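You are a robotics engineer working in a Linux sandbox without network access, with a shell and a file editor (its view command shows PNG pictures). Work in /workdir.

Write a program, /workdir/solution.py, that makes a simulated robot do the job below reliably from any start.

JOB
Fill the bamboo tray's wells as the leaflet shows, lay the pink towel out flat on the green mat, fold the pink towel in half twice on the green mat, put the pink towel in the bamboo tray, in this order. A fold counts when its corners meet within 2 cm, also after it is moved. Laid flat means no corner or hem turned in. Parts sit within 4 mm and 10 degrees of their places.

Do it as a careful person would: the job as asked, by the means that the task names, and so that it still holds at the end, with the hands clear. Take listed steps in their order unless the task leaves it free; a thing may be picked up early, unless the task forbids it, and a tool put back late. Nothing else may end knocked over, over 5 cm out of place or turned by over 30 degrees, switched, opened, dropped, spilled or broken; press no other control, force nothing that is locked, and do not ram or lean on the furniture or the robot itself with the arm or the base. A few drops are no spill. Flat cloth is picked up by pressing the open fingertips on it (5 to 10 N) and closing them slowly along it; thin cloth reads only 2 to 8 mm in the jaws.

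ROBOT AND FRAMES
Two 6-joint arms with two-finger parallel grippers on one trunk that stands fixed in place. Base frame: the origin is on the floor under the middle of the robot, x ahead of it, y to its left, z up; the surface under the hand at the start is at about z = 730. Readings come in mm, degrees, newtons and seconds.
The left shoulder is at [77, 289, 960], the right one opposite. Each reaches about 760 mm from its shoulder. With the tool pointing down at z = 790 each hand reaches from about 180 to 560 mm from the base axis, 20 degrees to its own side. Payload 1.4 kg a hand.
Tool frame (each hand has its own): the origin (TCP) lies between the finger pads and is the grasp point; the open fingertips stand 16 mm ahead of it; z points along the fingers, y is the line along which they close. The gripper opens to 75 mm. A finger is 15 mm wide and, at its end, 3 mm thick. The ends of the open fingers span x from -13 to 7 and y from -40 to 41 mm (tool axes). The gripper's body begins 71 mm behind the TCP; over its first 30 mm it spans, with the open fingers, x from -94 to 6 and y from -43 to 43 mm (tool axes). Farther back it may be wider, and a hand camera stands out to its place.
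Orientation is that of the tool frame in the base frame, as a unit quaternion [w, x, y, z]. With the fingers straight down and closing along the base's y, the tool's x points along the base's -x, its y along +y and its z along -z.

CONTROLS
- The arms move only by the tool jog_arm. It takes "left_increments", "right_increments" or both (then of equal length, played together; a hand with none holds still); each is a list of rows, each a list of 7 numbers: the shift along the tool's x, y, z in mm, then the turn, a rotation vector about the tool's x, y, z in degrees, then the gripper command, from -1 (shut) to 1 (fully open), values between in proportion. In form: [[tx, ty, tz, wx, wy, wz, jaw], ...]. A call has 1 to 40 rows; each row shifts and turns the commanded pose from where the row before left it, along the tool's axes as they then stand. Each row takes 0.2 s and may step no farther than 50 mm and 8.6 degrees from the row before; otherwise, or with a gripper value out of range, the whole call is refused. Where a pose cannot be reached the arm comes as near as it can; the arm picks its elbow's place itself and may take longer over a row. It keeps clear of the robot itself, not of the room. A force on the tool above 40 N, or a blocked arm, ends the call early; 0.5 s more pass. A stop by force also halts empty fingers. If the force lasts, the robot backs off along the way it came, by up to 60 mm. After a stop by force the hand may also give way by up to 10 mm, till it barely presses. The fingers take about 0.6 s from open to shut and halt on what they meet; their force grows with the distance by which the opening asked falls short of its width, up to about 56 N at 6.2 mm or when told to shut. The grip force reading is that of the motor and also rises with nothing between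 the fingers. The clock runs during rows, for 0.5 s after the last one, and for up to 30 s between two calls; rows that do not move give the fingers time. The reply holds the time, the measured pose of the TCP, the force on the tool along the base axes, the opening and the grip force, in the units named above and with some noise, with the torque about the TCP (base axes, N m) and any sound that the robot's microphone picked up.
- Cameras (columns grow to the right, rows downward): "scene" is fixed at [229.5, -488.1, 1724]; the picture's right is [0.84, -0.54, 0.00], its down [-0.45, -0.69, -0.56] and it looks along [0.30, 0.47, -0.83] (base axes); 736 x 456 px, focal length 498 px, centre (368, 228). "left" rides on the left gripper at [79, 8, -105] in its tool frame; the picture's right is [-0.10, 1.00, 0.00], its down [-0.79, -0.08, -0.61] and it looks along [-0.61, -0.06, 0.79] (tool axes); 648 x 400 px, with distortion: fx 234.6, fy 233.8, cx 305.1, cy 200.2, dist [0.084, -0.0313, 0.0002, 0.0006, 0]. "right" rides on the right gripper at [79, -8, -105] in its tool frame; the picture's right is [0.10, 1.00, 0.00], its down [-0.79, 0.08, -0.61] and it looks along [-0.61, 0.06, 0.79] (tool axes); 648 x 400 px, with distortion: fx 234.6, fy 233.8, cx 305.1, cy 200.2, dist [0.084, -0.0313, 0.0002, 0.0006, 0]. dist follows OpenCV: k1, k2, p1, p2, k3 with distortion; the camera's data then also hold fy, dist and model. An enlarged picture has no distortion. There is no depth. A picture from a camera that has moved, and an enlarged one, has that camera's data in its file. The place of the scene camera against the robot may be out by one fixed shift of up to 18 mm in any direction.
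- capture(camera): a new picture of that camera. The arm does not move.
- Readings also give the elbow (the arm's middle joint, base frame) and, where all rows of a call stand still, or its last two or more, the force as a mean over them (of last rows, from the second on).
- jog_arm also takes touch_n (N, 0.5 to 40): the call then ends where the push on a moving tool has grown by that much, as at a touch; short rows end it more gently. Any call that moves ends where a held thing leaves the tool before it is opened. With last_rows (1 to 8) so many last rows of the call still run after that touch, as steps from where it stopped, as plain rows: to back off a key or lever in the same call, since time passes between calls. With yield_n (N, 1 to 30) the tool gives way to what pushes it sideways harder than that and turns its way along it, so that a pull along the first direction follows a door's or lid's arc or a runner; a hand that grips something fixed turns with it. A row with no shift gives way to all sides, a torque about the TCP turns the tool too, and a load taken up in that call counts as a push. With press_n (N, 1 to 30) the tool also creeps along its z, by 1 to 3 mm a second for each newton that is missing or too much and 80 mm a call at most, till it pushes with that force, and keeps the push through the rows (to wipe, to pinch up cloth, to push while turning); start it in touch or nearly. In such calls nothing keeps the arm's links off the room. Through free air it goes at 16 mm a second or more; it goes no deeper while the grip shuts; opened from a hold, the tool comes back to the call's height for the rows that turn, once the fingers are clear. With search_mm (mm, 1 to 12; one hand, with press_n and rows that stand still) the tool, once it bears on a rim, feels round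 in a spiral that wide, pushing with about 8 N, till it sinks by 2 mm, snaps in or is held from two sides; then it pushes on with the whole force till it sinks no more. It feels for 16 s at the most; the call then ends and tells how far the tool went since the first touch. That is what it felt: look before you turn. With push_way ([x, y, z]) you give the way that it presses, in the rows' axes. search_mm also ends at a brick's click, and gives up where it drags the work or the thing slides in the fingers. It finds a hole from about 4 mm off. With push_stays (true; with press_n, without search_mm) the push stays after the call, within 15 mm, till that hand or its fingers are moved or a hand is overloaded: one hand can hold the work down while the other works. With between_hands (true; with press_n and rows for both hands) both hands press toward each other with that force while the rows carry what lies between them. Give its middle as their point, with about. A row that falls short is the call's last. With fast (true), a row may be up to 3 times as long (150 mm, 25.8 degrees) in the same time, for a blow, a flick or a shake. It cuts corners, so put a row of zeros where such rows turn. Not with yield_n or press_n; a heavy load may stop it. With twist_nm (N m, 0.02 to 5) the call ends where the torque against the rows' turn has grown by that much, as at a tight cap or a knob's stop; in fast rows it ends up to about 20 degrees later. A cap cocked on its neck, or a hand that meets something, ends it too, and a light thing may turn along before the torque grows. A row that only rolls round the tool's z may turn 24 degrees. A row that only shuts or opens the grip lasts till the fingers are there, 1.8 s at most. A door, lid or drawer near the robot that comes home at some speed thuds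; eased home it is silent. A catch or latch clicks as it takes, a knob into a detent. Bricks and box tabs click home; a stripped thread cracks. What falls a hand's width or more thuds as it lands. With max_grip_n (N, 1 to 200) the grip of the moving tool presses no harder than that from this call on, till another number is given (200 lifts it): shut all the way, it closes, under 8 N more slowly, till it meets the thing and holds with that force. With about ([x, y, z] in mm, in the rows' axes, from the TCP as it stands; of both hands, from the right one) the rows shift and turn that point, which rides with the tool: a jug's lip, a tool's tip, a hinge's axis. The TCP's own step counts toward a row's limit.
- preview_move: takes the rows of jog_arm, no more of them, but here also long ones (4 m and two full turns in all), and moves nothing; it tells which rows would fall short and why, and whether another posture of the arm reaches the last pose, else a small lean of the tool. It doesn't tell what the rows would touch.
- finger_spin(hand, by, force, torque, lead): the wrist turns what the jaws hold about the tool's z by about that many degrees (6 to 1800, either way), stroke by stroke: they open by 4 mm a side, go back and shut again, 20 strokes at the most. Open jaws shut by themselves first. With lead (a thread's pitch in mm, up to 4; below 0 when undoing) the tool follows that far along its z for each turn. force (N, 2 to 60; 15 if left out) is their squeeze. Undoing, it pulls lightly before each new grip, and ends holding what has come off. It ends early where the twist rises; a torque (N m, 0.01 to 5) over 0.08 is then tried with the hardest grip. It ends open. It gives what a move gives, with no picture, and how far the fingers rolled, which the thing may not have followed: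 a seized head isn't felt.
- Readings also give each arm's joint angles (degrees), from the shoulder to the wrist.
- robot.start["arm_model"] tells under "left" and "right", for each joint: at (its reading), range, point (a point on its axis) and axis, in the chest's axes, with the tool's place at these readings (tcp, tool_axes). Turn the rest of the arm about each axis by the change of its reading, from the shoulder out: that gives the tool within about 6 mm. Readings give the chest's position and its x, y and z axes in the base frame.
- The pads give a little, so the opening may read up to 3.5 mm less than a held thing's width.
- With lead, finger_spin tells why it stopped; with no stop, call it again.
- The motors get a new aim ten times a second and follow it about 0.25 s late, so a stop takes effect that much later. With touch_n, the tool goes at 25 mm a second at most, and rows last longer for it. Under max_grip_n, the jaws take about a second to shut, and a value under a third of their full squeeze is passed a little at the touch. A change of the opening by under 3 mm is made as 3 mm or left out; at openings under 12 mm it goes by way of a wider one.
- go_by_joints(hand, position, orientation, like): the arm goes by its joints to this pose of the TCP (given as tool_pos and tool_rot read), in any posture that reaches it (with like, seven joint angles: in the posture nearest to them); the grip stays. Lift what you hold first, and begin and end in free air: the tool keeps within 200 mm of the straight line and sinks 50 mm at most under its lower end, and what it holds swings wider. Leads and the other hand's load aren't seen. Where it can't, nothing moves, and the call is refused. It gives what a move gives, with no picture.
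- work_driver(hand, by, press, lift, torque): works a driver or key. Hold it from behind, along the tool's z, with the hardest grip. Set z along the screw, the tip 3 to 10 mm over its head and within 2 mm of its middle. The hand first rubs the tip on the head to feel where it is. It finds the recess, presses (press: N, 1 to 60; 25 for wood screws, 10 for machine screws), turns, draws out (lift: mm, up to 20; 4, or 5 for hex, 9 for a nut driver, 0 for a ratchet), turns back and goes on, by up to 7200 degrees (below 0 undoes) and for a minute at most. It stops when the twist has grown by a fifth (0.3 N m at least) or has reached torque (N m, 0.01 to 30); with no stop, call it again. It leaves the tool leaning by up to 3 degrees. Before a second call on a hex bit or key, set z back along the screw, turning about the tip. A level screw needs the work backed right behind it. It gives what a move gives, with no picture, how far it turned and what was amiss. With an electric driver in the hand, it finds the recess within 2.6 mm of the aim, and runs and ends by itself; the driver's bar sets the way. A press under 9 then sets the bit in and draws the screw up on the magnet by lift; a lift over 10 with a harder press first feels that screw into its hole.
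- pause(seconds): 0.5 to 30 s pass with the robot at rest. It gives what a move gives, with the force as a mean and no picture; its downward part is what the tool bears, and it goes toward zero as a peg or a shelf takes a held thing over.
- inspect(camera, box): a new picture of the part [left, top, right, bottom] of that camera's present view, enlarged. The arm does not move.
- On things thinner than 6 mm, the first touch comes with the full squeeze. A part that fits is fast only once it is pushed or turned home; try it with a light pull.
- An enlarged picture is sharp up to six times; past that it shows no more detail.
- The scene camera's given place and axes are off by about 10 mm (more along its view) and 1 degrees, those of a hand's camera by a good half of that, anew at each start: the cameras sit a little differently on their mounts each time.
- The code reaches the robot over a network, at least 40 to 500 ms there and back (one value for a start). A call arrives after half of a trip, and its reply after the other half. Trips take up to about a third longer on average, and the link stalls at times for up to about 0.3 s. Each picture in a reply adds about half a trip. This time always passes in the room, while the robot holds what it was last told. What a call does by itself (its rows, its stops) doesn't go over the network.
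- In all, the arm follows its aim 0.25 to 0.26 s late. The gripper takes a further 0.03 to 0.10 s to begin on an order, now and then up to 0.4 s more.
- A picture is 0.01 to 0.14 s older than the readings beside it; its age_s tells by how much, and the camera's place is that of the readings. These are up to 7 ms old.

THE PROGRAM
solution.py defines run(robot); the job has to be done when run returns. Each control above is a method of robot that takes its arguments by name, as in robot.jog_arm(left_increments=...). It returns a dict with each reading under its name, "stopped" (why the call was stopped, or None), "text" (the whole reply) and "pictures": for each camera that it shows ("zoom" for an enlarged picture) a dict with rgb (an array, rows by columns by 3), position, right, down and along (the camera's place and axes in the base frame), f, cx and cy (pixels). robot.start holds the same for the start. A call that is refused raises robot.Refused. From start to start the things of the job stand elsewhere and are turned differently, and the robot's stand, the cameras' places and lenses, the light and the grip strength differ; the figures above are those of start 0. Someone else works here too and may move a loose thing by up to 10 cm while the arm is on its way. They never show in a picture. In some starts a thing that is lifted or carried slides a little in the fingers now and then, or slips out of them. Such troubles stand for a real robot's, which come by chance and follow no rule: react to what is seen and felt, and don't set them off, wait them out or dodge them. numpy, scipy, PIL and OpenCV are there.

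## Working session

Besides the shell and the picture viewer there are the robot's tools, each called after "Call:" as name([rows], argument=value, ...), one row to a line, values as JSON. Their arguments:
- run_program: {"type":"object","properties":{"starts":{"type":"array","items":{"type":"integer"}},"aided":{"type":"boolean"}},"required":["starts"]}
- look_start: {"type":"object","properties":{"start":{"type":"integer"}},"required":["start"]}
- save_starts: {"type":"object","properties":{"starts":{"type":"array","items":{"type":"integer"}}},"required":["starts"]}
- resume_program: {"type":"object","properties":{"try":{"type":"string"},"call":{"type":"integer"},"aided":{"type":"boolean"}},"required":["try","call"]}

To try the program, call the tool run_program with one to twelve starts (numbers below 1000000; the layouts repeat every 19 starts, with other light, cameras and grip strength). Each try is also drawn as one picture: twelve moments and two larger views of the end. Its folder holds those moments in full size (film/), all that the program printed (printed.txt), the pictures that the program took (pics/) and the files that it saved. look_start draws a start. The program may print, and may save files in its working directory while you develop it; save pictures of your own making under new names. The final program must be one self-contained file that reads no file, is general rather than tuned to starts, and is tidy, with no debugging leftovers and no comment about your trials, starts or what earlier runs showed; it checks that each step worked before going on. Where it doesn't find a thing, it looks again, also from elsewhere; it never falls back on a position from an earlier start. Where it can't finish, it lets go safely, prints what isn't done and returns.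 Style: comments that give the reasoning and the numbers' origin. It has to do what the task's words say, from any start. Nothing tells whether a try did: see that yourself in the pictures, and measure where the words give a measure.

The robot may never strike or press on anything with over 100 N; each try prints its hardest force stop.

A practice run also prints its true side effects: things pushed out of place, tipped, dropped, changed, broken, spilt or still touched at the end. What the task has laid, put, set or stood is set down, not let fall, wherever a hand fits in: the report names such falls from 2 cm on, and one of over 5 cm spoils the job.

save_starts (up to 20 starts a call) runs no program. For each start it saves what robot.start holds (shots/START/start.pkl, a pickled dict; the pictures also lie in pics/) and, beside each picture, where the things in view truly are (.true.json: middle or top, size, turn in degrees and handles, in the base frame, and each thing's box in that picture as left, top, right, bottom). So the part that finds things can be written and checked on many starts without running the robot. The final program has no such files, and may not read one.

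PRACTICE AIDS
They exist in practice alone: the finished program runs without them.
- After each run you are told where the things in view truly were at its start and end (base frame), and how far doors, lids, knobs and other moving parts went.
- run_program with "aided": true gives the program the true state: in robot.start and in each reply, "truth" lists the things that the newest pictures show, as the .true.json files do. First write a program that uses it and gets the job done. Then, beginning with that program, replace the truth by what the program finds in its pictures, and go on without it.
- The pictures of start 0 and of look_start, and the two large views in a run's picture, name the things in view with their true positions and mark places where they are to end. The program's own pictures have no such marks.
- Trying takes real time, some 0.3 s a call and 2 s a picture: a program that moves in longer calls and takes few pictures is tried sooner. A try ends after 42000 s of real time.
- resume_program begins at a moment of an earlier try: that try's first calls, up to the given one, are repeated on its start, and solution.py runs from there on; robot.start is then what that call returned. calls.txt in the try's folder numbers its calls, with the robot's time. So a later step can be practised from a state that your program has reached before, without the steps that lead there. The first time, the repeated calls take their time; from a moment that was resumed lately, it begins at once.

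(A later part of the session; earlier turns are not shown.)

```bash
cd /workdir && cat p1_base.py p2_see.py
```

```text
import collections
import itertools
import math

import cv2
import numpy as np
from scipy import ndimage
from scipy.sparse import csgraph

# ---------------------------------------------------------------------------------------------
# Geometry. Millimetres, degrees and newtons; base frame unless a name says otherwise.
# ---------------------------------------------------------------------------------------------

HANDS = ("left", "right")
X, Y, Z = np.eye(3)
MAT_Z = 730.0  # the table's height, from the job's text
TIP_AHEAD = 16.0  # the fingertips stand this far ahead of the TCP, from the job's text


class Trouble(Exception):
    """A step that cannot be finished; the text says why."""


def vec(*numbers):
    return np.array(numbers, float)


def length(v):
    return np.linalg.norm(v, axis=-1)


def unit(v):
    return v / (length(v)[..., None] + 1e-9)


def at_height(point, z):
    return vec(point[0], point[1], z)


def bearing(v):
    return math.degrees(math.atan2(v[1], v[0]))


def toward(angle):
    return vec(math.cos(math.radians(angle)), math.sin(math.radians(angle)), 0)


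def wrap(angle, period=360.0):
    return (angle + period / 2) % period - period / 2


def ramp(x, zero, one):
    """0 at `zero`, 1 at `one`, linear between and flat outside."""
    return np.clip((x - zero) / (one - zero), 0, 1)


def turn(rotation_vector):
    return cv2.Rodrigues(np.radians(np.asarray(rotation_vector, float)))[0]


def turn_vector(rotation):
    """Inverse of turn(), for turns of less than half a circle."""
    axis = (rotation - rotation.T)[[2, 0, 1], [1, 2, 0]] / 2
    return unit(axis) * math.degrees(math.atan2(length(axis), (np.trace(rotation) - 1) / 2))


def from_quaternion(q):
    angle = 2 * math.atan2(length(vec(*q[1:])), q[0])
    return turn(unit(vec(*q[1:])) * math.degrees(angle))


def attitude(heading, pitch=0.0, roll=0.0):
    """Tool axes with the fingers down and the hand's camera looking toward `heading`; then the
    fingertips are swung forward by `pitch` and toward the tool's +y by `roll`."""
    return turn(Z * heading) @ turn(Y * -pitch) @ turn(X * roll) @ np.diag([-1.0, 1.0, -1.0])


def leaning(rotation, way, angle):
    """`rotation` with the fingertips swung by `angle` toward the level direction `way`."""
    return turn(np.cross(unit(at_height(way, 0)), Z) * angle) @ rotation


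def to_base(pose, points):
    """Points given in a flat frame (x, y, yaw) on the table, in the base frame."""
    return np.asarray(points, float) @ turn(Z * pose[2]).T + at_height(pose, 0)


def from_base(pose, points):
    return (np.asarray(points, float) - at_height(pose, 0)) @ turn(Z * pose[2])


# ---------------------------------------------------------------------------------------------
# The arms. The links are the distances between the joint points of robot.start["arm_model"].
# ---------------------------------------------------------------------------------------------

ARM_BASE = {"left": vec(60, 300, 960), "right": vec(60, -300, 960)}
SHOULDER_OUT, UPPER_ARM, FOREARM, WRIST_LINK = 20.0, 264.0, vec(-60, 0, 245), 74.0
WRIST_TO_TCP = vec(44, 0, 166.2)
CAMERA_AT = {"left": vec(79, 8, -105), "right": vec(79, -8, -105)}
# The joints' ranges less a few degrees for the calibration offsets. The elbow is straight at 14
# degrees and is kept well short of that, where the arm would be weak along its length.
JOINT_LOW = vec(-135, -80, 26, -85, -80, -113)
JOINT_HIGH = vec(135, 110, 160, 85, 80, 113)


def forward(hand, q):
    """The TCP's place and axes at these joint angles."""
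    axes = turn(Z * q[0])
    place = ARM_BASE[hand] + axes[:, 0] * SHOULDER_OUT
    for angle, link in zip(q[1:4], (Z * UPPER_ARM, FOREARM, Z * WRIST_LINK)):
        axes = axes @ turn(Y * angle)
        place = place + axes @ link
    axes = axes @ turn(X * q[4]) @ turn(Z * q[5])
    return place + axes @ WRIST_TO_TCP, axes


def inverse(hand, place, axes):
    """Joint angles for a pose, elbow up; a pose too far away gives a straight elbow."""
    wrist = place - axes @ WRIST_TO_TCP - ARM_BASE[hand]
    yaw = bearing(wrist)
    m = turn(Z * -yaw) @ axes
    pitch = math.atan2(m[0, 2], m[2, 2]) % (2 * math.pi)
    out = math.hypot(wrist[0], wrist[1]) - SHOULDER_OUT - WRIST_LINK * math.sin(pitch)
    up = wrist[2] - WRIST_LINK * math.cos(pitch)
    forearm = math.hypot(FOREARM[0], FOREARM[2])
    bend = math.acos(max(-1, min(1, (out**2 + up**2 - UPPER_ARM**2 - forearm**2)
                                 / (2 * UPPER_ARM * forearm))))
    shoulder = math.atan2(out, up) - math.atan2(forearm * math.sin(bend),
                                                UPPER_ARM + forearm * math.cos(bend))
    elbow = bend - math.atan2(FOREARM[0], FOREARM[2])
    side, roll = math.asin(max(-1, min(1, -m[1, 2]))), math.atan2(m[1, 0], m[1, 1])
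    return vec(yaw, *np.degrees([shoulder, elbow, pitch - shoulder - elbow, side, roll]))


def joint_room(q):
    """Degrees to the nearest joint limit; below zero the pose is out of reach."""
    return float(np.minimum(q - JOINT_LOW, JOINT_HIGH - q).min())


# ---------------------------------------------------------------------------------------------
# Pictures and colours
# ---------------------------------------------------------------------------------------------

# Hulls in tool axes that hold a shut finger and the gripper's body as its own camera sees them.
FINGER_HULL = np.array([(8, -2, 18), (8, 6, 18), (-13, 6, 18), (8, -3, -71), (-94, -3, -71),
                        (8, 35, -60), (-40, 43, -60)], float)
BODY_HULL = np.array([(x, y, z) for x in (-94, 12) for y in (-62, 62) for z in (-62, -100)], float)


class Picture:
    """A picture, with the best known place and axes (right, down, along) of its camera."""

    def __init__(self, data, hand=None):
        self.rgb = cv2.GaussianBlur(np.asarray(data["rgb"], np.float32), (0, 0), 0.6)
        self.focal = vec(data["f"], data.get("fy", data["f"]))
        self.centre = vec(data["cx"], data["cy"])
        self.dist = data.get("dist")
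        u, _, vt = np.linalg.svd(np.stack([data["right"], data["down"], data["along"]], 1))
        self.place, self.axes = vec(*data["position"]), u @ vt
        self.hand = hand
        self.size = vec(self.rgb.shape[1], self.rgb.shape[0])

    def project(self, points):
        """Pixels of the points; what is behind or far beside the camera lands off the picture."""
        local = (points - self.place) @ self.axes
        xy = local[..., :2] / np.maximum(local[..., 2:], 1e-3)
        if self.dist is not None:
            k1, k2 = self.dist[:2]
            r2 = np.minimum((xy**2).sum(-1, keepdims=True), 2.9)  # the polynomial folds beyond
            xy = xy * (1 + k1 * r2 + k2 * r2**2)
        return np.clip(xy * self.focal + self.centre, -1e4, 1e4)

    def rays(self, pixels):
        xy = seen = (np.asarray(pixels, float) - self.centre) / self.focal
        if self.dist is not None:
            k1, k2 = self.dist[:2]
            for _ in range(8):
                r2 = np.minimum((xy**2).sum(-1, keepdims=True), 2.9)
                xy = seen / (1 + k1 * r2 + k2 * r2**2)
        return unit(xy @ self.axes[:, :2].T + self.axes[:, 2])

    def on_level(self, pixels, z):
        """Where the pixels' rays meet the height z."""
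        rays = self.rays(pixels)
        return self.place + rays * (z - self.place[2]) / np.minimum(rays[..., 2:], -1e-3)

    def holds(self, pixels, margin=2):
        return ((pixels > margin) & (pixels < self.size - 1 - margin)).all(-1)

    def sample(self, pixels):
        """Colours at an array of pixels (two leading axes); black off the picture."""
        pixels = pixels.astype(np.float32)
        return cv2.remap(self.rgb, pixels[..., 0], pixels[..., 1], cv2.INTER_LINEAR)

    def colours(self, points):
        return self.sample(self.project(points))

    def hand_mask(self, opening):
        """The pixels that the hand's own fingers and body may cover at this opening."""
        mask = np.zeros(self.rgb.shape[:2], np.uint8)
        finger = FINGER_HULL + Y * opening / 2
        for hull in (finger, finger * (1, -1, 1), BODY_HULL):
            pixels = self.project(self.tool[0] + hull @ self.tool[1].T)
            cv2.fillConvexPoly(mask, cv2.convexHull(np.int32(pixels.round())), 1)
        return mask > 0


def chroma(rgb):
    """ln(R/G), ln(B/G) and brightness. The ratios hardly change with the light: about
    (-0.3, -0.07) on the mat, (0.25, -0.5) on bamboo, (0.4, 0.13) on the towel and (0, -0.06) on
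    the table, each give or take 0.08. The 6 added tames the grain in dark places."""
    rgb = rgb + 6
    return np.log(rgb[..., 0] / rgb[..., 1]), np.log(rgb[..., 2] / rgb[..., 1]), rgb.max(-1)


def is_mat(rgb):
    red, blue, light = chroma(rgb)
    return ramp(red, -0.07, -0.16) * ramp(blue, 0.25, 0.12) * ramp(light, 22, 40)


def is_wood(rgb):
    red, blue, light = chroma(rgb)
    return ramp(red, 0.03, 0.12) * ramp(blue, -0.2, -0.32) * ramp(light, 18, 32)


def is_pale(rgb):
    red, blue, light = chroma(rgb)
    return ramp(abs(red), 0.16, 0.1) * ramp(abs(blue + 0.07), 0.25, 0.17) * ramp(light, 60, 95)


def is_pink(rgb):
    red, blue, light = chroma(rgb)
    return (ramp(red, 0.08, 0.18) * ramp(blue, -0.14, -0.05) * ramp(red - blue, -0.08, 0.02)
            * ramp(light, 22, 36))


def gain(brighter, darker):
    return brighter.sum(-1) / (darker.sum(-1) + 1)


def mat_border(inside, outside):
    return is_mat(inside) * is_pale(outside) * ramp(gain(outside, inside), 1.05, 1.25)


def is_woody(rgb):
    """A laxer is_wood for places known to be on the tray, whose varnish may glare."""
    red, blue, light = chroma(rgb)
    return ramp(red - blue, 0.16, 0.26) * ramp(blue, -0.08, -0.15) * ramp(light, 18, 32)


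def tray_border(inside, outside):
    return is_woody(inside) * np.maximum(is_mat(outside), is_pale(outside) * (1 - is_woody(outside)))


def well_border(inside, outside):
    return (is_woody(outside) * ramp(gain(outside, inside), 1.12, 1.4)
            * ramp(chroma(inside)[1], -0.05, -0.2))


def find_borders(picture, pixels, normals, reach, border):
    """Searches along each outward normal, `reach` pixels either way, for the sharpest step whose
    two sides suit `border`. Gives which were found and how far out, to a part of a pixel."""
    steps = np.arange(-math.ceil(reach.max()) - 4, math.ceil(reach.max()) + 4.1, 0.5)
    line = picture.sample(pixels[:, None] + normals[:, None] * steps[None, :, None])
    inside, outside = (line[:, 2:-14] + line[:, 4:-12]) / 2, (line[:, 14:-2] + line[:, 12:-4]) / 2
    steps = steps[8:-8]
    suits = border(inside, outside) * (abs(steps) <= reach[:, None])
    slope = ((line[:, 9:-7] - line[:, 7:-9]) * unit(outside - inside)).sum(-1)
    score = suits * np.maximum(slope, 0) * (1 - 0.3 * abs(steps) / reach[:, None])
    best, rows = np.clip(score.argmax(1), 1, len(steps) - 2), np.arange(len(pixels))
    before, peak, after = (slope[rows, best + k] for k in (-1, 0, 1))
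    shift = np.clip(0.5 * (before - after) / np.minimum(before - 2 * peak + after, -1e-6), -1, 1)
    return (suits[rows, best] > 0.4) & (score[rows, best] > 0), steps[best] + 0.5 * shift


def outline_normals(picture, outline):
    """Pixels and outward unit normals of outline rows (point, tangent, inward direction)."""
    pixels = picture.project(outline[:, 0])
    tangent = picture.project(outline[:, 0] + outline[:, 1]) - pixels
    inward = picture.project(outline[:, 0] + outline[:, 2]) - pixels
    normals = unit(tangent[:, ::-1] * (-1, 1))
    return pixels, normals * np.where((normals * inward).sum(1) > 0, -1, 1)[:, None]


class Plan:
    """A grid on the table. Rows run along x and columns along y."""

    def __init__(self, low, high, cell):
        self.low, self.cell = vec(*low[:2]), cell
        xs, ys = (np.arange(low[k], high[k], cell) for k in (0, 1))
        self.xy = np.stack(np.meshgrid(xs, ys, indexing="ij"), -1)

    def points(self, z):
        return np.concatenate([self.xy, np.full(self.xy.shape[:2] + (1,), z)], -1)

    def view(self, picture, z):
        return picture.colours(self.points(z))

    def share(self, pictures, z, tests):
        """For each colour test, its share of the votes that all the tests get in a cell. The
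        robot's own black parts pass no test, so what they hide counts for nothing."""
        views = [self.view(picture, z) for picture in pictures]
        votes = [sum(test(view) for view in views) for test in tests]
        return [(v / np.maximum(sum(votes), 1)).astype(np.float32) for v in votes]

    def best_placement(self, layers, radius, yaws):
        """The (x, y, yaw) at which a pattern fits best, and its score in square millimetres.
        `layers` pairs a map with a function of (u, v) that weighs it around that place."""
        offsets = np.arange(-(radius // self.cell), radius // self.cell + 1) * self.cell
        dx, dy = np.meshgrid(offsets, offsets, indexing="ij")
        best = (None, -np.inf)
        for yaw in yaws:
            c, s, _ = toward(yaw)
            u, v = c * dx + s * dy, c * dy - s * dx
            score = sum(cv2.filter2D(layer, -1, weight(u, v).astype(np.float32),
                                     borderType=cv2.BORDER_CONSTANT) for layer, weight in layers)
            cell = np.unravel_index(score.argmax(), score.shape)
            if score[cell] * self.cell**2 > best[1]:
                best = (vec(*self.xy[cell], yaw), score[cell] * self.cell**2)
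        return best


def in_box(u, v, half_u, half_v):
    return 1.0 * ((abs(u) <= half_u) & (abs(v) <= half_v))


# ---------------------------------------------------------------------------------------------
# The mat and the tray, as measured in enlarged pictures. The tray's frame has u along the row of
# wells, from the first to the square one, and v from its middle toward the wells.
# ---------------------------------------------------------------------------------------------

MAT_HALF = (300.0, 440.0)
TRAY_HALF = (100.0, 165.0)
TRAY_FLOOR_Z, TRAY_RIM_Z, RACK_Z = 735.0, 749.0, 755.5  # the rack is the strip with the wells
WELL_FLOOR_Z = 738.0
RACK_FROM_V, WELL_V = 107.0, 136.0
WELL_U = (-77.5, -37.5, 2.5, 42.5, 80.7)
WELL_RADIUS, SQUARE_WELL_HALF = 16.8, 13.5
LEAFLET_HALF = 210.0


def straight(start, end, inward, spacing):
    start, end = vec(*start), vec(*end)
    count = max(2, int(length(end - start) / spacing))
    points = start + (end - start) * (np.arange(count)[:, None] + 0.5) / count
    return np.stack(np.broadcast_arrays(points, unit(end - start), vec(*inward)), 1)


def circle(centre, radius, count):
    out = np.array([toward(a) for a in np.arange(count) * 360 / count])
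    return np.stack([centre + radius * out, np.cross(Z, out), -out], 1)


def mat_outline():
    u, v = MAT_HALF
    return np.vstack([straight((s * u, -v, MAT_Z), (s * u, v, MAT_Z), -s * X, 10) for s in (-1, 1)]
                     + [straight((-u, s * v, MAT_Z), (u, s * v, MAT_Z), -s * Y, 10)
                        for s in (-1, 1)])


def tray_outline(eye):
    """From outside a wall its foot bounds the tray in the picture, from inside its top does."""
    u, v = TRAY_HALF
    parts = []
    for s in (-1, 1):
        rim, rack = (MAT_Z, MAT_Z) if s * eye[0] > u else (TRAY_RIM_Z, RACK_Z)
        parts += [straight((s * u, -v + 2, rim), (s * u, RACK_FROM_V - 12, rim), -s * X, 8),
                  straight((s * u, RACK_FROM_V + 2, rack), (s * u, v - 2, rack), -s * X, 5)]
        z = MAT_Z if s * eye[1] > v else RACK_Z if s > 0 else TRAY_RIM_Z
        parts.append(straight((2 - u, s * v, z), (u - 2, s * v, z), -s * Y, 6))
    return np.vstack(parts)


def wells_outline(numbers):
    rims = [circle(vec(u, WELL_V, RACK_Z), WELL_RADIUS, 20) for u in WELL_U[:4]]
    middles = vec(WELL_U[4], WELL_V, RACK_Z) + SQUARE_WELL_HALF * np.array([X, -X, Y, -Y])
    rims.append(np.vstack([straight(middle - 11 * along, middle + 11 * along, inward, 4) for
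                           middle, along, inward in zip(middles, (Y, Y, X, X), (-X, X, -Y, Y))]))
    return np.array(rims)[sorted(numbers)].reshape(-1, 3, 3)


def placed(outline, pose):
    moved = outline @ turn(Z * pose[2]).T
    moved[:, 0, :2] += pose[:2]
    return moved


TABLE = Plan((60, -800), (1000, 800), 5)  # all that the arms could reach, and the mat beyond it


def largest_part(mask):
    labels, count = ndimage.label(mask)
    return labels == 1 + np.bincount(labels[mask] - 1).argmax() if count else mask


def find_mat(pictures, yaws):
    """The rectangle that holds all the green and has bare table just outside. Dark floor is
    grainy and may pass for green here and there, so specks are opened away."""
    mat, pale, _, _ = TABLE.share(pictures, MAT_Z, (is_mat, is_pale, is_wood, is_pink))
    green = ndimage.binary_opening(mat > 0.6, np.ones((3, 3))).astype(np.float32)
    half_u, half_v = MAT_HALF

    def within(u, v):
        return in_box(u, v, half_u, half_v)

    def around(u, v):
        return in_box(u, v, half_u + 20, half_v + 20) - within(u, v)

    def edge(u, v):
        return within(u, v) - in_box(u, v, half_u - 20, half_v - 20)

    return TABLE.best_placement([(green, within), (pale, around), (mat, edge)], 550, yaws)[0]


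def find_tray(pictures):
    """The tray's rectangle: bamboo within, mat or table around. Which end has the wells is
    left open."""
    mat, pale, wood, _ = TABLE.share(pictures, 742, (is_mat, is_pale, is_wood, is_pink))
    half_u, half_v = TRAY_HALF

    def within(u, v):
        return in_box(u, v, half_u, half_v)

    def around(u, v):
        return in_box(u, v, half_u + 30, half_v + 30) - within(u, v)

    pose, score = TABLE.best_placement(
        [(wood - mat - 0.5 * pale, within), (mat + 0.5 * pale - wood, around)],
        240, range(0, 180, 3))
    return pose if score > 0.45 * 4 * half_u * half_v else None


def find_leaflet(pictures):
    """The foot of the standing leaflet: mat before it, and beyond it (+u) paper instead."""
    mat, pale, wood, _ = TABLE.share(pictures, MAT_Z, (is_mat, is_pale, is_wood, is_pink))
    green = cv2.morphologyEx(mat, cv2.MORPH_CLOSE, np.ones((3, 3)))
    before_far_edge = ndimage.binary_fill_holes(cv2.dilate(green, np.ones((1, 110))) > 0.5)
    paper = (pale + 0.3 * wood - mat) * before_far_edge
    pose, score = TABLE.best_placement(
        [(green, lambda u, v: in_box(u + 17.5, v, 15, LEAFLET_HALF)),
         (paper.astype(np.float32), lambda u, v: in_box(u - 17.5, v, 15, LEAFLET_HALF))],
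        230, range(-40, 41, 2))
    return pose if score > 0.5 * 120 * LEAFLET_HALF else None


def find_fingertips(pictures):
    """Pixels of the two open fingertips in pictures of one and the same part of a hand camera's
    view. The fingers stay put while the room moves, so only they are dark in all of them."""
    light = cv2.GaussianBlur(np.max([p.rgb.max(-1) for p in pictures], 0), (0, 0), 1.0)
    finger = np.percentile(light[-40:], 15)
    labels, _ = ndimage.label(light < finger + 0.45 * (np.median(light[:60]) - finger))
    tips = []
    middle = light.shape[1] // 2
    for columns in (slice(0, middle), slice(middle, None)):
        bottom = labels[-3, columns]
        if not bottom.any():
            return None
        rows, cols = np.nonzero(labels[:, columns] == np.bincount(bottom[bottom > 0]).argmax())
        tips.append((columns.start + cols[rows < rows.min() + 4].mean(), rows.min() - 0.5))
    return np.array(tips) if min(tip[1] for tip in tips) > 5 else None


# ---------------------------------------------------------------------------------------------
# Calibration. The readings are degrees off and the cameras sit up to 2 cm off their places, so
# one Kalman filter follows these errors together with the mat and the tray. Every picture adds
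# the edges it shows.
# ---------------------------------------------------------------------------------------------

class Calibration:
    # Per hand: joint offsets, the camera's shift and turn on its mount, and the joints' play at
    # the latest picture. The spreads are those that fitting many views of the mat gives.
    SPREAD = vec(1, 1, 1, 1.2, 2, 3, 7, 7, 12, 0.6, 0.6, 0.6, 0.1, 0.12, 0.15, 0.25, 0.25, 0.25)
    FIRST = {"left": 0, "right": 18}
    MAT, TRAY = slice(36, 39), slice(39, 42)
    # The corner of an open fingertip that shows uppermost in the hand's camera, in tool axes.
    TIPS = np.array([(7.0, -39.0, 15.0), (7.0, 39.0, 15.0)])

    def __init__(self, start):
        self.state = np.zeros(42)
        self.state[self.TRAY] = (-5000, 0, 0)  # out of all pictures until it is found
        self.cov = np.diag(np.r_[self.SPREAD, self.SPREAD, np.ones(6)] ** 2)
        self.empty_wells = set(range(len(WELL_U)))  # a filled well's rim is hidden
        self.mount = {}
        for hand in HANDS:
            camera = Picture(start["pictures"][hand])
            axes = from_quaternion(start[hand + "_tool_rot"])
            self.mount[hand] = ((camera.place - start[hand + "_tool_pos"]) @ axes,
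                                axes.T @ camera.axes)

    @property
    def mat(self):
        return self.state[self.MAT]

    @property
    def tray(self):
        return self.state[self.TRAY]

    def offsets(self, hand, state=None):
        mine = (self.state if state is None else state)[self.FIRST[hand]:]
        return mine[:6] + mine[12:18]

    def camera_in_tool(self, hand, state=None):
        mine = (self.state if state is None else state)[self.FIRST[hand]:]
        place, axes = self.mount[hand]
        return place + axes @ mine[6:9], axes @ turn(mine[9:12])

    def take(self, data, hand):
        """A Picture from a hand's camera, with the joint angles that its stated place implies."""
        picture = Picture(data, hand)
        place, axes = self.mount[hand]
        tool = picture.axes @ axes.T
        picture.joints = inverse(hand, picture.place - tool @ place, tool)
        self.pose(picture)
        return picture

    def pose(self, picture, state=None):
        """Gives the picture the camera and tool pose that the state implies."""
        picture.tool = forward(picture.hand, picture.joints + self.offsets(picture.hand, state))
        place, axes = self.camera_in_tool(picture.hand, state)
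        picture.place = picture.tool[0] + picture.tool[1] @ place
        picture.axes = picture.tool[1] @ axes

    def forget(self, part, spread, value=None):
        """Starts a part of the state afresh, with no ties to the rest."""
        self.cov[part, :] = self.cov[:, part] = 0
        self.cov[part, part] = np.diag(vec(*spread) ** 2)
        if value is not None:
            self.state[part] = value

    def loosen_tray(self):
        """The tray is light, so between two pictures it may have been nudged by a millimetre."""
        self.cov[self.TRAY, self.TRAY] += np.diag(vec(0.7, 0.7, 0.2) ** 2)

    def _slopes(self, picture, state, measure):
        """A measure of the picture and its derivatives by the state."""
        first = self.FIRST[picture.hand]
        self.pose(picture, state)
        value = measure(state)
        slopes = np.zeros((len(value), len(state)))
        for k in [*range(first, first + 12), *range(36, 42)]:
            nudged = state.copy()
            nudged[k] += 0.01
            self.pose(picture, nudged)
            slopes[:, k] = (measure(nudged) - value) / 0.01
        slopes[:, first + 12:first + 18] = slopes[:, first:first + 6]
        self.pose(picture, state)
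        return value, slopes

    def fit_fingertips(self, picture, tips):
        """Places the camera on its mount so that the fingertips show where they were seen."""
        def misfit(_):
            return (picture.project(picture.tool[0] + self.TIPS @ picture.tool[1].T) - tips).ravel()

        state, prior = self.state.copy(), np.linalg.inv(self.cov)
        noise = 0.4 * picture.focal[0] / 140  # 0.4 mm at the fingertips' distance
        for _ in range(4):
            value, slopes = self._slopes(picture, state, misfit)
            cov = np.linalg.inv(prior + slopes.T @ slopes / noise**2)
            state -= cov @ (slopes.T @ value / noise**2 + prior @ (state - self.state))
        change = state - self.state
        if change @ prior @ change > 40:
            return False
        self.state, self.cov = state, cov
        return True

    def _edges(self, picture, state, widest):
        """The outline points found in the picture within `widest` pixels of where the state puts
        them: which outline each is on, how far off it is, how far it was sought, and its slopes."""
        self.pose(picture, state)
        outlines = [mat_outline(), tray_outline(from_base(state[self.TRAY], picture.place)),
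                    wells_outline(self.empty_wells)]
        kinds = np.repeat(range(3), [len(o) for o in outlines])

        def rows(s):
            return np.vstack([placed(o, s[part]) for o, part
                              in zip(outlines, (self.MAT, self.TRAY, self.TRAY))])

        now = rows(state)
        pixels, normals = outline_normals(picture, now)
        _, slopes = self._slopes(picture, state,
                                 lambda s: (picture.project(rows(s)[:, 0]) * normals).sum(1))
        spread = np.sqrt(((slopes @ self.cov) * slopes).sum(1))
        # Never more than 60 mm away, or the leaflet's foot would pass for the mat's far edge.
        limit = abs(((picture.project(now[:, 0] + 60 * now[:, 2]) - pixels) * normals).sum(1))
        reach = np.clip(np.minimum(3.5 * spread, limit), 3, widest)
        # The wells look alike, so they wait until the search cannot stray to the next one.
        usable = picture.holds(pixels, 4) & ((kinds < 2) | (widest <= 6))
        found, shift = np.zeros(len(kinds), bool), np.zeros(len(kinds))
        for kind, border in enumerate((mat_border, tray_border, well_border)):
            some = usable & (kinds == kind)
            if some.any():
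                found[some], shift[some] = find_borders(picture, pixels[some], normals[some],
                                                        reach[some], border)
        return kinds[found], shift[found], reach[found], slopes[found]

    def observe(self, *pictures):
        """Fits the outlines of the mat, the tray and the wells to whole pictures, and keeps what
        that teaches if it is plausible. Gives how many points of each outline fitted. One picture
        is fitted finely; several at once are for a start from afar, and share one play."""
        for first in {self.FIRST[picture.hand] for picture in pictures}:
            self.forget(slice(first + 12, first + 18), self.SPREAD[12:], 0)
        state, prior = self.state.copy(), np.linalg.inv(self.cov)
        single = len(pictures) == 1
        # Neighbouring points err together, hence 1.5 pixels a point though each is good to 0.2.
        noise, fit = (1.5, 1.0) if single else (5.0, 2.0)
        for widest in (45, 25, 12, 6, 3, 3) if single else (45, 45, 30, 20, 12, 6, 4):
            kinds, shift, reach, slopes = map(np.concatenate, zip(
                *[self._edges(picture, state, widest) for picture in pictures]))
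            step, scale = np.zeros(len(state)), np.maximum(reach / 6, 0.6 * fit)
            for softer in (4, 2, 1, 1):  # points far off (shadows, things in front) count little
                weight = 1 / (1 + ((shift - slopes @ step) / (softer * scale)) ** 2) / noise**2
                cov = np.linalg.inv(prior + slopes.T @ (slopes * weight[:, None]))
                step = cov @ (slopes.T @ (weight * shift) - prior @ (state - self.state))
            state += step
        fitted = np.bincount(kinds[abs(shift - slopes @ step) < fit], minlength=3)
        change = state - self.state
        note("observe", len(pictures), fitted, len(kinds), round(change @ prior @ change, 1))  # DEV
        if change @ prior @ change < (60 if single else 120) and fitted.sum() >= 0.65 * len(kinds):
            self.state, self.cov = state, (cov + cov.T) / 2
        else:
            fitted[:] = 0
        for picture in pictures:
            self.pose(picture)
        return fitted
```

```bash
cd /workdir && cat p3_move.py
```

```text
# ---------------------------------------------------------------------------------------------
# Moving. All poses here are true ones; the calibration turns them into the robot's own.
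# ---------------------------------------------------------------------------------------------

# How far friction leaves each joint behind its command, measured on moves through free air.
LAG = vec(0.08, 0.28, 0.2, 0.42, 0.35, 0.42)
ROW_SECONDS, ROWS_A_CALL = 0.2, 40
FULL_OPENING = 75.0
PARTS_TOP = 816.0  # no part stands higher, in the tray or in its well
# The hand's bulk in tool axes, from the job's text: fingertips, the corners of the gripper's
# body with its rails, the camera, and the wrist's motors.
HAND_POINTS = np.array(
    [(x, y, 16) for x in (-13, 7) for y in (-12, 12)]
    + [(x, y, z) for x in (-94, 6) for y in (-55, 55) for z in (-71, -101)]
    + [(x, y, z) for x in (62, 102) for y in (-28, 28) for z in (-85, -128)]
    + [(-44 + x, y, -180) for x, y in ((-70, 0), (70, 0), (0, -70), (0, 70))], float)


def eased(count):
    """`count` fractions up to 1 that speed up over the first two rows and slow down over the last
    three, so that the soft joints do not overshoot and what hangs in the hand does not swing."""
    k = np.arange(count)
    speed = np.minimum(1, np.minimum((k + 1) / 2.5, (count - k) / 3.5))
    return np.cumsum(speed) / speed.sum()


class Rig:
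    """The robot, with what is known about it and the table."""

    def __init__(self, robot):
        self.robot = robot
        self.calibration = Calibration(robot.start)
        self.leaflet = None
        self.standing = [(0, 0, *TRAY_HALF)]  # where parts stand in the tray: u, v and half sizes
        self.joints, self.width, self.jaw, self.aim = {}, {}, {}, {}
        self._read(robot.start)
        for hand in HANDS:
            self.aim[hand] = self.joints[hand]
            self.jaw[hand] = min(self.width[hand] + 0.5, FULL_OPENING)

    def _read(self, reply):
        self.reply = reply
        for hand in HANDS:
            if hand + "_tool_pos" in reply:
                self.joints[hand] = inverse(hand, vec(*reply[hand + "_tool_pos"]),
                                            from_quaternion(reply[hand + "_tool_rot"]))
                self.width[hand] = reply[hand + "_width"]

    def pose(self, hand):
        return forward(hand, self.joints[hand] + self.calibration.offsets(hand))

    def joints_for(self, hand, place, axes):
        return inverse(hand, place, axes) - self.calibration.offsets(hand)

    def room(self, hand, place, axes):
        """How freely the hand can take this pose: the least of its joints' room (degrees) and of
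        half its distance (mm) from the things around. Below zero it can't."""
        points = place + HAND_POINTS @ axes.T
        # The beam that carries the arms ends 135 mm ahead of the base axis and below z = 900.
        gaps = [np.maximum(points[:, 0] - 150, points[:, 2] - 910).min(),
                points[4:, 2].min() - MAT_Z - 8]
        if self.leaflet is not None:
            # It leans back by about 25 degrees and is 265 mm high; 15 mm are kept from it.
            u, v, z = from_base(self.leaflet, points).T
            gaps.append(np.max([0.4 * (z - MAT_Z) - u, abs(v) - LEAFLET_HALF,
                                z - MAT_Z - 265], 0).min() - 15)
        u, v, z = from_base(self.calibration.tray, points[4:]).T
        for at_u, at_v, half_u, half_v, top in [(0, 0, *TRAY_HALF, RACK_Z)] + [
                (*box, PARTS_TOP) for box in self.standing]:
            gaps.append(np.max([abs(u - at_u) - half_u, abs(v - at_v) - half_v, z - top], 0).min() - 6)
        return min(joint_room(self.joints_for(hand, place, axes)), min(gaps) / 2)

    def _rows(self, hand, joint_rows, openings):
        """jog_arm rows that lead the joints through these angles. Each joint is commanded ahead
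        by its lag, to the side that it moves to. Also gives how far each joint last went one way."""
        before = self.joints[hand]
        lead, run = self.aim[hand] - before, np.zeros(6)
        place, axes = forward(hand, before + lead)
        rows = []
        for q, opening in zip(joint_rows, openings):
            step = q - before
            run = np.where(step * run < 0, 0, run) + step
            lead = lead + (LAG * np.sign(step) - lead) * (1 - np.exp(-abs(step) / 0.2))
            new_place, new_axes = forward(hand, q + lead)
            rows.append([*((new_place - place) @ axes), *turn_vector(axes.T @ new_axes),
                         2 * opening / FULL_OPENING - 1])
            before, place, axes = q, new_place, new_axes
        self.aim[hand], self.jaw[hand] = before + lead, openings[-1]
        return [[round(float(number), 4) for number in row] for row in rows], run

    def play(self, joint_rows, openings=None, rest=0, **options):
        """Runs rows of joint angles for one hand or both, then `rest` still rows. `openings`
        gives a hand's opening in mm, as one number or one for each row. True if nothing stopped it."""
        rows, runs = {}, {}
        for hand, qs in joint_rows.items():
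            opening = np.broadcast_to((openings or {}).get(hand, self.jaw[hand]), len(qs))
            rows[hand], runs[hand] = self._rows(hand, [*qs] + [qs[-1]] * rest,
                                                [*opening] + [opening[-1]] * rest)
        for first in range(0, len(qs) + rest, ROWS_A_CALL):
            self._read(self.robot.jog_arm(**{hand + "_increments": some[first:first + ROWS_A_CALL]
                                             for hand, some in rows.items()}, **options))
            if self.reply["stopped"]:
                break
        # The command itself is not reported. After a stop or a press it is where the hand is;
        # otherwise a joint that has been moving shows by how much the reckoning has drifted.
        for hand, run in runs.items():
            lead, due = self.aim[hand] - self.joints[hand], LAG * np.sign(run)
            lead = np.where(abs(run) > 1, due + np.clip((lead - due) / 2, -LAG, LAG),
                            np.clip(lead, -1.5 * LAG, 1.5 * LAG))
            self.aim[hand] = self.joints[hand] + lead * (not self.reply["stopped"]
                                                         and "press_n" not in options)
        return not self.reply["stopped"]

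    def move(self, paths, speed=150.0, openings=None, rest=0, **options):
        """Leads one hand or both in straight lines through lists of poses, equally many for each.
        `speed` is in mm a second; turning by a degree takes as long as going 5 mm."""
        keys = {hand: [self.pose(hand), *poses] for hand, poses in paths.items()}
        legs = np.max([[max(length(b[0] - a[0]), 5 * length(turn_vector(a[1].T @ b[1])), 1e-3)
                        for a, b in zip(poses, poses[1:])] for poses in keys.values()], 0)
        steady = legs.sum() / (speed * ROW_SECONDS)
        count = math.ceil(steady + min(2.2, 2 * steady))
        phases = np.interp(eased(count) * legs.sum(), np.r_[0, np.cumsum(legs)],
                           range(len(legs) + 1))
        joint_rows = {hand: [] for hand in keys}
        for hand, poses in keys.items():
            for phase in phases:
                leg = min(int(phase), len(legs) - 1)
                (a, a_axes), (b, b_axes), part = poses[leg], poses[leg + 1], phase - leg
                q = self.joints_for(hand, a + part * (b - a),
                                    a_axes @ turn(part * turn_vector(a_axes.T @ b_axes)))
                if joint_room(q) < min(-3, joint_room(self.joints[hand]) - 1):
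                    note("out of reach", hand, a + part * (b - a), q)  # DEV
                    raise Trouble(f"the way is out of the {hand} arm's reach")
                joint_rows[hand].append(q)
        return self.play(joint_rows, openings, rest, **options)

    def travel(self, goals, openings=None, rest=1):
        """Takes empty hands to poses by their joints, which always stays within reach, lifted
        where the arc between would dip below the lower of its ends."""
        goal = {hand: self.joints_for(hand, *pose) for hand, pose in goals.items()}
        count = 3
        while True:
            joint_rows, longest = {}, 0
            for hand, q in goal.items():
                start = self.joints[hand]
                floor = min(forward(hand, start)[0][2], forward(hand, q)[0][2], 900)
                poses, joint_rows[hand] = [forward(hand, start)], []
                for part in eased(count):
                    row = start + part * (q - start)
                    place, axes = forward(hand, row)
                    if place[2] < floor - 1:
                        row = inverse(hand, at_height(place, floor), axes)
                    joint_rows[hand].append(row)
                    poses.append(forward(hand, row))
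                longest = max([longest] + [max(length(b[0] - a[0]) / 44,
                                               length(turn_vector(a[1].T @ b[1])) / 6.8)
                                           for a, b in zip(poses, poses[1:])])
            if longest <= 1:  # rows stay short of jog_arm's limits, with the lead added
                break
            count += 1
        if not self.play(joint_rows, openings, rest):
            raise Trouble("an arm was stopped on its way: " + self.reply["stopped"])

    def settle(self, goals, within=1.0, tries=4):
        """Corrects until the readings put the fingertips within so many mm of their goals."""
        for _ in range(tries):
            off = {hand: [pose] for hand, pose in goals.items()
                   if length(self.pose(hand)[0] - pose[0]) > within}
            if not off:
                return
            self.move(off, speed=60)

    def shift(self, offsets, speed=100.0, **options):
        """Moves hands by offsets, without turning them."""
        return self.move({hand: [(self.pose(hand)[0] + offset, self.pose(hand)[1])]
                          for hand, offset in offsets.items()}, speed, **options)

    def grip(self, openings, **options):
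        """Only opens or shuts: each hand goes through its openings (mm), one a row."""
        openings = {hand: np.atleast_1d(some) for hand, some in openings.items()}
        return self.play({hand: [self.joints[hand]] * len(some) for hand, some in openings.items()},
                         openings, **options)

    def snap(self, hand, box=None):
        """A picture from a hand's camera; with `box`, that part of it enlarged."""
        if box is None:
            data = self.robot.capture(camera=hand)["pictures"][hand]
        else:
            data = self.robot.inspect(camera=hand, box=[int(b) for b in box])["pictures"]["zoom"]
        return self.calibration.take(data, hand)

    def look(self, hand):
        """A whole picture with the hand itself blacked out, placed by the edges it shows."""
        picture = self.snap(hand)
        picture.rgb[picture.hand_mask(self.width[hand])] = 0
        self.calibration.loosen_tray()
        picture.fitted = self.calibration.observe(picture)
        keep("look", picture)  # DEV
        return picture

    def close_up(self, picture, points, margin):
        """An enlarged picture of the points, from where the whole `picture` was just taken."""
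        pixels = picture.project(np.asarray(points))
        low = np.clip(pixels.min(0) - margin, 0, picture.size - 40)
        high = np.clip(pixels.max(0) + margin, low + 40, picture.size)
        close = self.snap(picture.hand, [*low, *high])
        keep("close", close)  # DEV
        return close


# ---------------------------------------------------------------------------------------------
# The first look round
# ---------------------------------------------------------------------------------------------

SIDE = {"left": 1, "right": -1}
TIPS_BOX = (195, 110, 415, 246)  # holds both open fingertips wherever the camera sits on its mount
# Views for the left hand, mirrored for the right: place, heading, pitch and roll. They are high
# above the table, on its near half, and differ in every joint so that the offsets show.
SURVEY_VIEWS = (((260, 210, 1000), 0, 8, 0), ((330, 330, 990), -50, 10, 12),
                ((300, 170, 960), 35, 5, -12), ((370, 260, 930), -10, 12, 0))
SPARE_VIEWS = (((300, 480, 1000), -20, 12, 0), ((380, 180, 1020), 60, 15, 0))


def mirrored(hand, place, heading, pitch, roll):
    s = SIDE[hand]
    return vec(*place) * (1, s, 1), attitude(s * heading, pitch, s * roll)


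def rest_pose(hand):
    """Above the near edge of the table on the hand's own side, out of the other's way."""
    return mirrored(hand, (250, 400, 980), 10, 5, 0)


def fit_best(calibration, part, spread, guesses, pictures, outline):
    """Fits the pictures from each guess of the mat's or the tray's pose. Gives, best first, how
    many points of that outline fitted and the calibration that goes with it."""
    before, fits = (calibration.state, calibration.cov), []
    for guess in guesses:
        calibration.state, calibration.cov = before[0].copy(), before[1].copy()
        calibration.forget(part, spread, guess)
        fitted = calibration.observe(*pictures)
        fits.append((fitted[outline], calibration.state, calibration.cov))
    calibration.state, calibration.cov = before
    note("fits", guesses, [int(fit[0]) for fit in fits])  # DEV
    return sorted(fits, key=lambda fit: -fit[0])


def adopt(calibration, fit, pictures):
    calibration.state, calibration.cov = fit[1:]
    for picture in pictures:
        calibration.observe(picture)


def fit_mat(rig, pictures):
    """Finds the mat and fits it to the pictures. Uncalibrated views disagree by centimetres, so
    besides the best placement the best one square to the robot is tried, for either hand's views."""
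    guesses = [find_mat(pictures, range(-20, 21, 2)), find_mat(pictures, [0])]
    guesses += [find_mat([p for p in pictures if p.hand == hand], [0]) for hand in HANDS]
    guesses = [guess for k, guess in enumerate(guesses)
               if all(length((guess - other) * (1, 1, 6)) > 30 for other in guesses[:k])]
    best = fit_best(rig.calibration, Calibration.MAT, (25, 25, 3), guesses, pictures, 0)[0]
    found = best[0] > 35 * len(pictures)  # a true fit has 60 points a picture or more
    if found:
        adopt(rig.calibration, best, pictures)
    return found


def fit_tray(rig, pictures):
    """Finds the tray anew and fits it to the pictures. The end with the wells is the one at which
    clearly more of their rims fit."""
    pose = find_tray(pictures)
    if pose is None:
        return False
    best, other = fit_best(rig.calibration, Calibration.TRAY, (15, 15, 4),
                           [pose, pose - 180 * Z], pictures, 2)
    found = best[0] > 30 + 1.5 * other[0]
    if found:
        adopt(rig.calibration, best, pictures)
    return found


def refit_tray(rig, pictures):
    """Fits a tray that has been shifted. Its wells may be filled by now, so the end that has them
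    is taken to point about as it did."""
    pose = find_tray(pictures)
    if pose is not None:
        pose[2] = rig.calibration.tray[2] + wrap(pose[2] - rig.calibration.tray[2], 180)
        best, = fit_best(rig.calibration, Calibration.TRAY, (15, 15, 4), [pose], pictures, 1)
        if best[0] > 30 * len(pictures):
            adopt(rig.calibration, best, pictures)


def survey(rig):
    """Calibrates both hands and finds the mat, the tray and the leaflet. Gives the pictures."""
    calibration = rig.calibration
    pictures, tip_views, uncalibrated = [], {hand: [] for hand in HANDS}, set(HANDS)
    for number, view in enumerate(SURVEY_VIEWS + SPARE_VIEWS, 1):
        rig.travel({hand: mirrored(hand, *view) for hand in HANDS},
                   {hand: FULL_OPENING for hand in HANDS}, rest=2)
        for hand in HANDS:
            pictures.append(rig.snap(hand))
            if hand in uncalibrated:
                tip_views[hand].append(rig.snap(hand, TIPS_BOX))
        if number < len(SURVEY_VIEWS):
            continue
        for hand in sorted(uncalibrated):
            tips = find_fingertips(tip_views[hand])
            if tips is not None and calibration.fit_fingertips(tip_views[hand][-1], tips):
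                uncalibrated.remove(hand)
        for picture in pictures:
            calibration.pose(picture)
            if picture.hand not in uncalibrated:
                picture.rgb[picture.hand_mask(FULL_OPENING)] = 0
        if not uncalibrated and fit_mat(rig, pictures) and fit_tray(rig, pictures):
            rig.leaflet = find_leaflet(pictures)
            for picture in pictures: keep("survey", picture)  # DEV
            return pictures
    raise Trouble("the fingertips, the mat or the tray could not be made out")


def other(hand):
    return HANDS[hand == "left"]


def look_over(rig, points, earlier=(), hands=HANDS):
    """Takes an empty hand to where its camera sees the most of the points, as steeply as it can
    and from another side than the earlier pictures did, and gives the picture."""
    middle, options = points.mean(0), []
    for hand in hands:
        radial = bearing(middle - ARM_BASE[hand])
        mount, mount_axes = rig.calibration.camera_in_tool(hand)
        for swing, back, height in itertools.product((0, -35, 35, -70, 70), (30, 110, 190, 270),
                                                     (380, 310)):
            eye = at_height(middle, MAT_Z + height) - back * toward(radial + swing)
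            # The picture is clear of the fingers from the tool's axis to 38 degrees ahead of it.
            axes = attitude(radial + swing, math.degrees(math.atan2(back, height)) - 19)
            pose = eye - axes @ mount, axes
            if rig.room(hand, *pose) < 3:
                continue
            local = (points - eye) @ axes @ mount_axes
            across, down = local[:, 0] / local[:, 2], local[:, 1] / local[:, 2]
            seen = (abs(across) < 1.1) & (down > -0.76) & (down < np.where(abs(across) < 0.15, 0.3, -0.15))
            fresh = min([length(eye - picture.place) for picture in earlier] + [220]) / 220
            options.append((seen.mean() + 0.6 * fresh - back / 1000 - abs(swing) / 700
                            - length(pose[0] - rig.pose(hand)[0]) / 4000, hand, pose))
    if not options:
        raise Trouble("no camera can be brought over the place to be looked at")
    _, hand, pose = max(options, key=lambda option: option[0])
    rig.travel({hand: pose, other(hand): rest_pose(other(hand))}, {hand: FULL_OPENING}, rest=2)
    return rig.look(hand)
```

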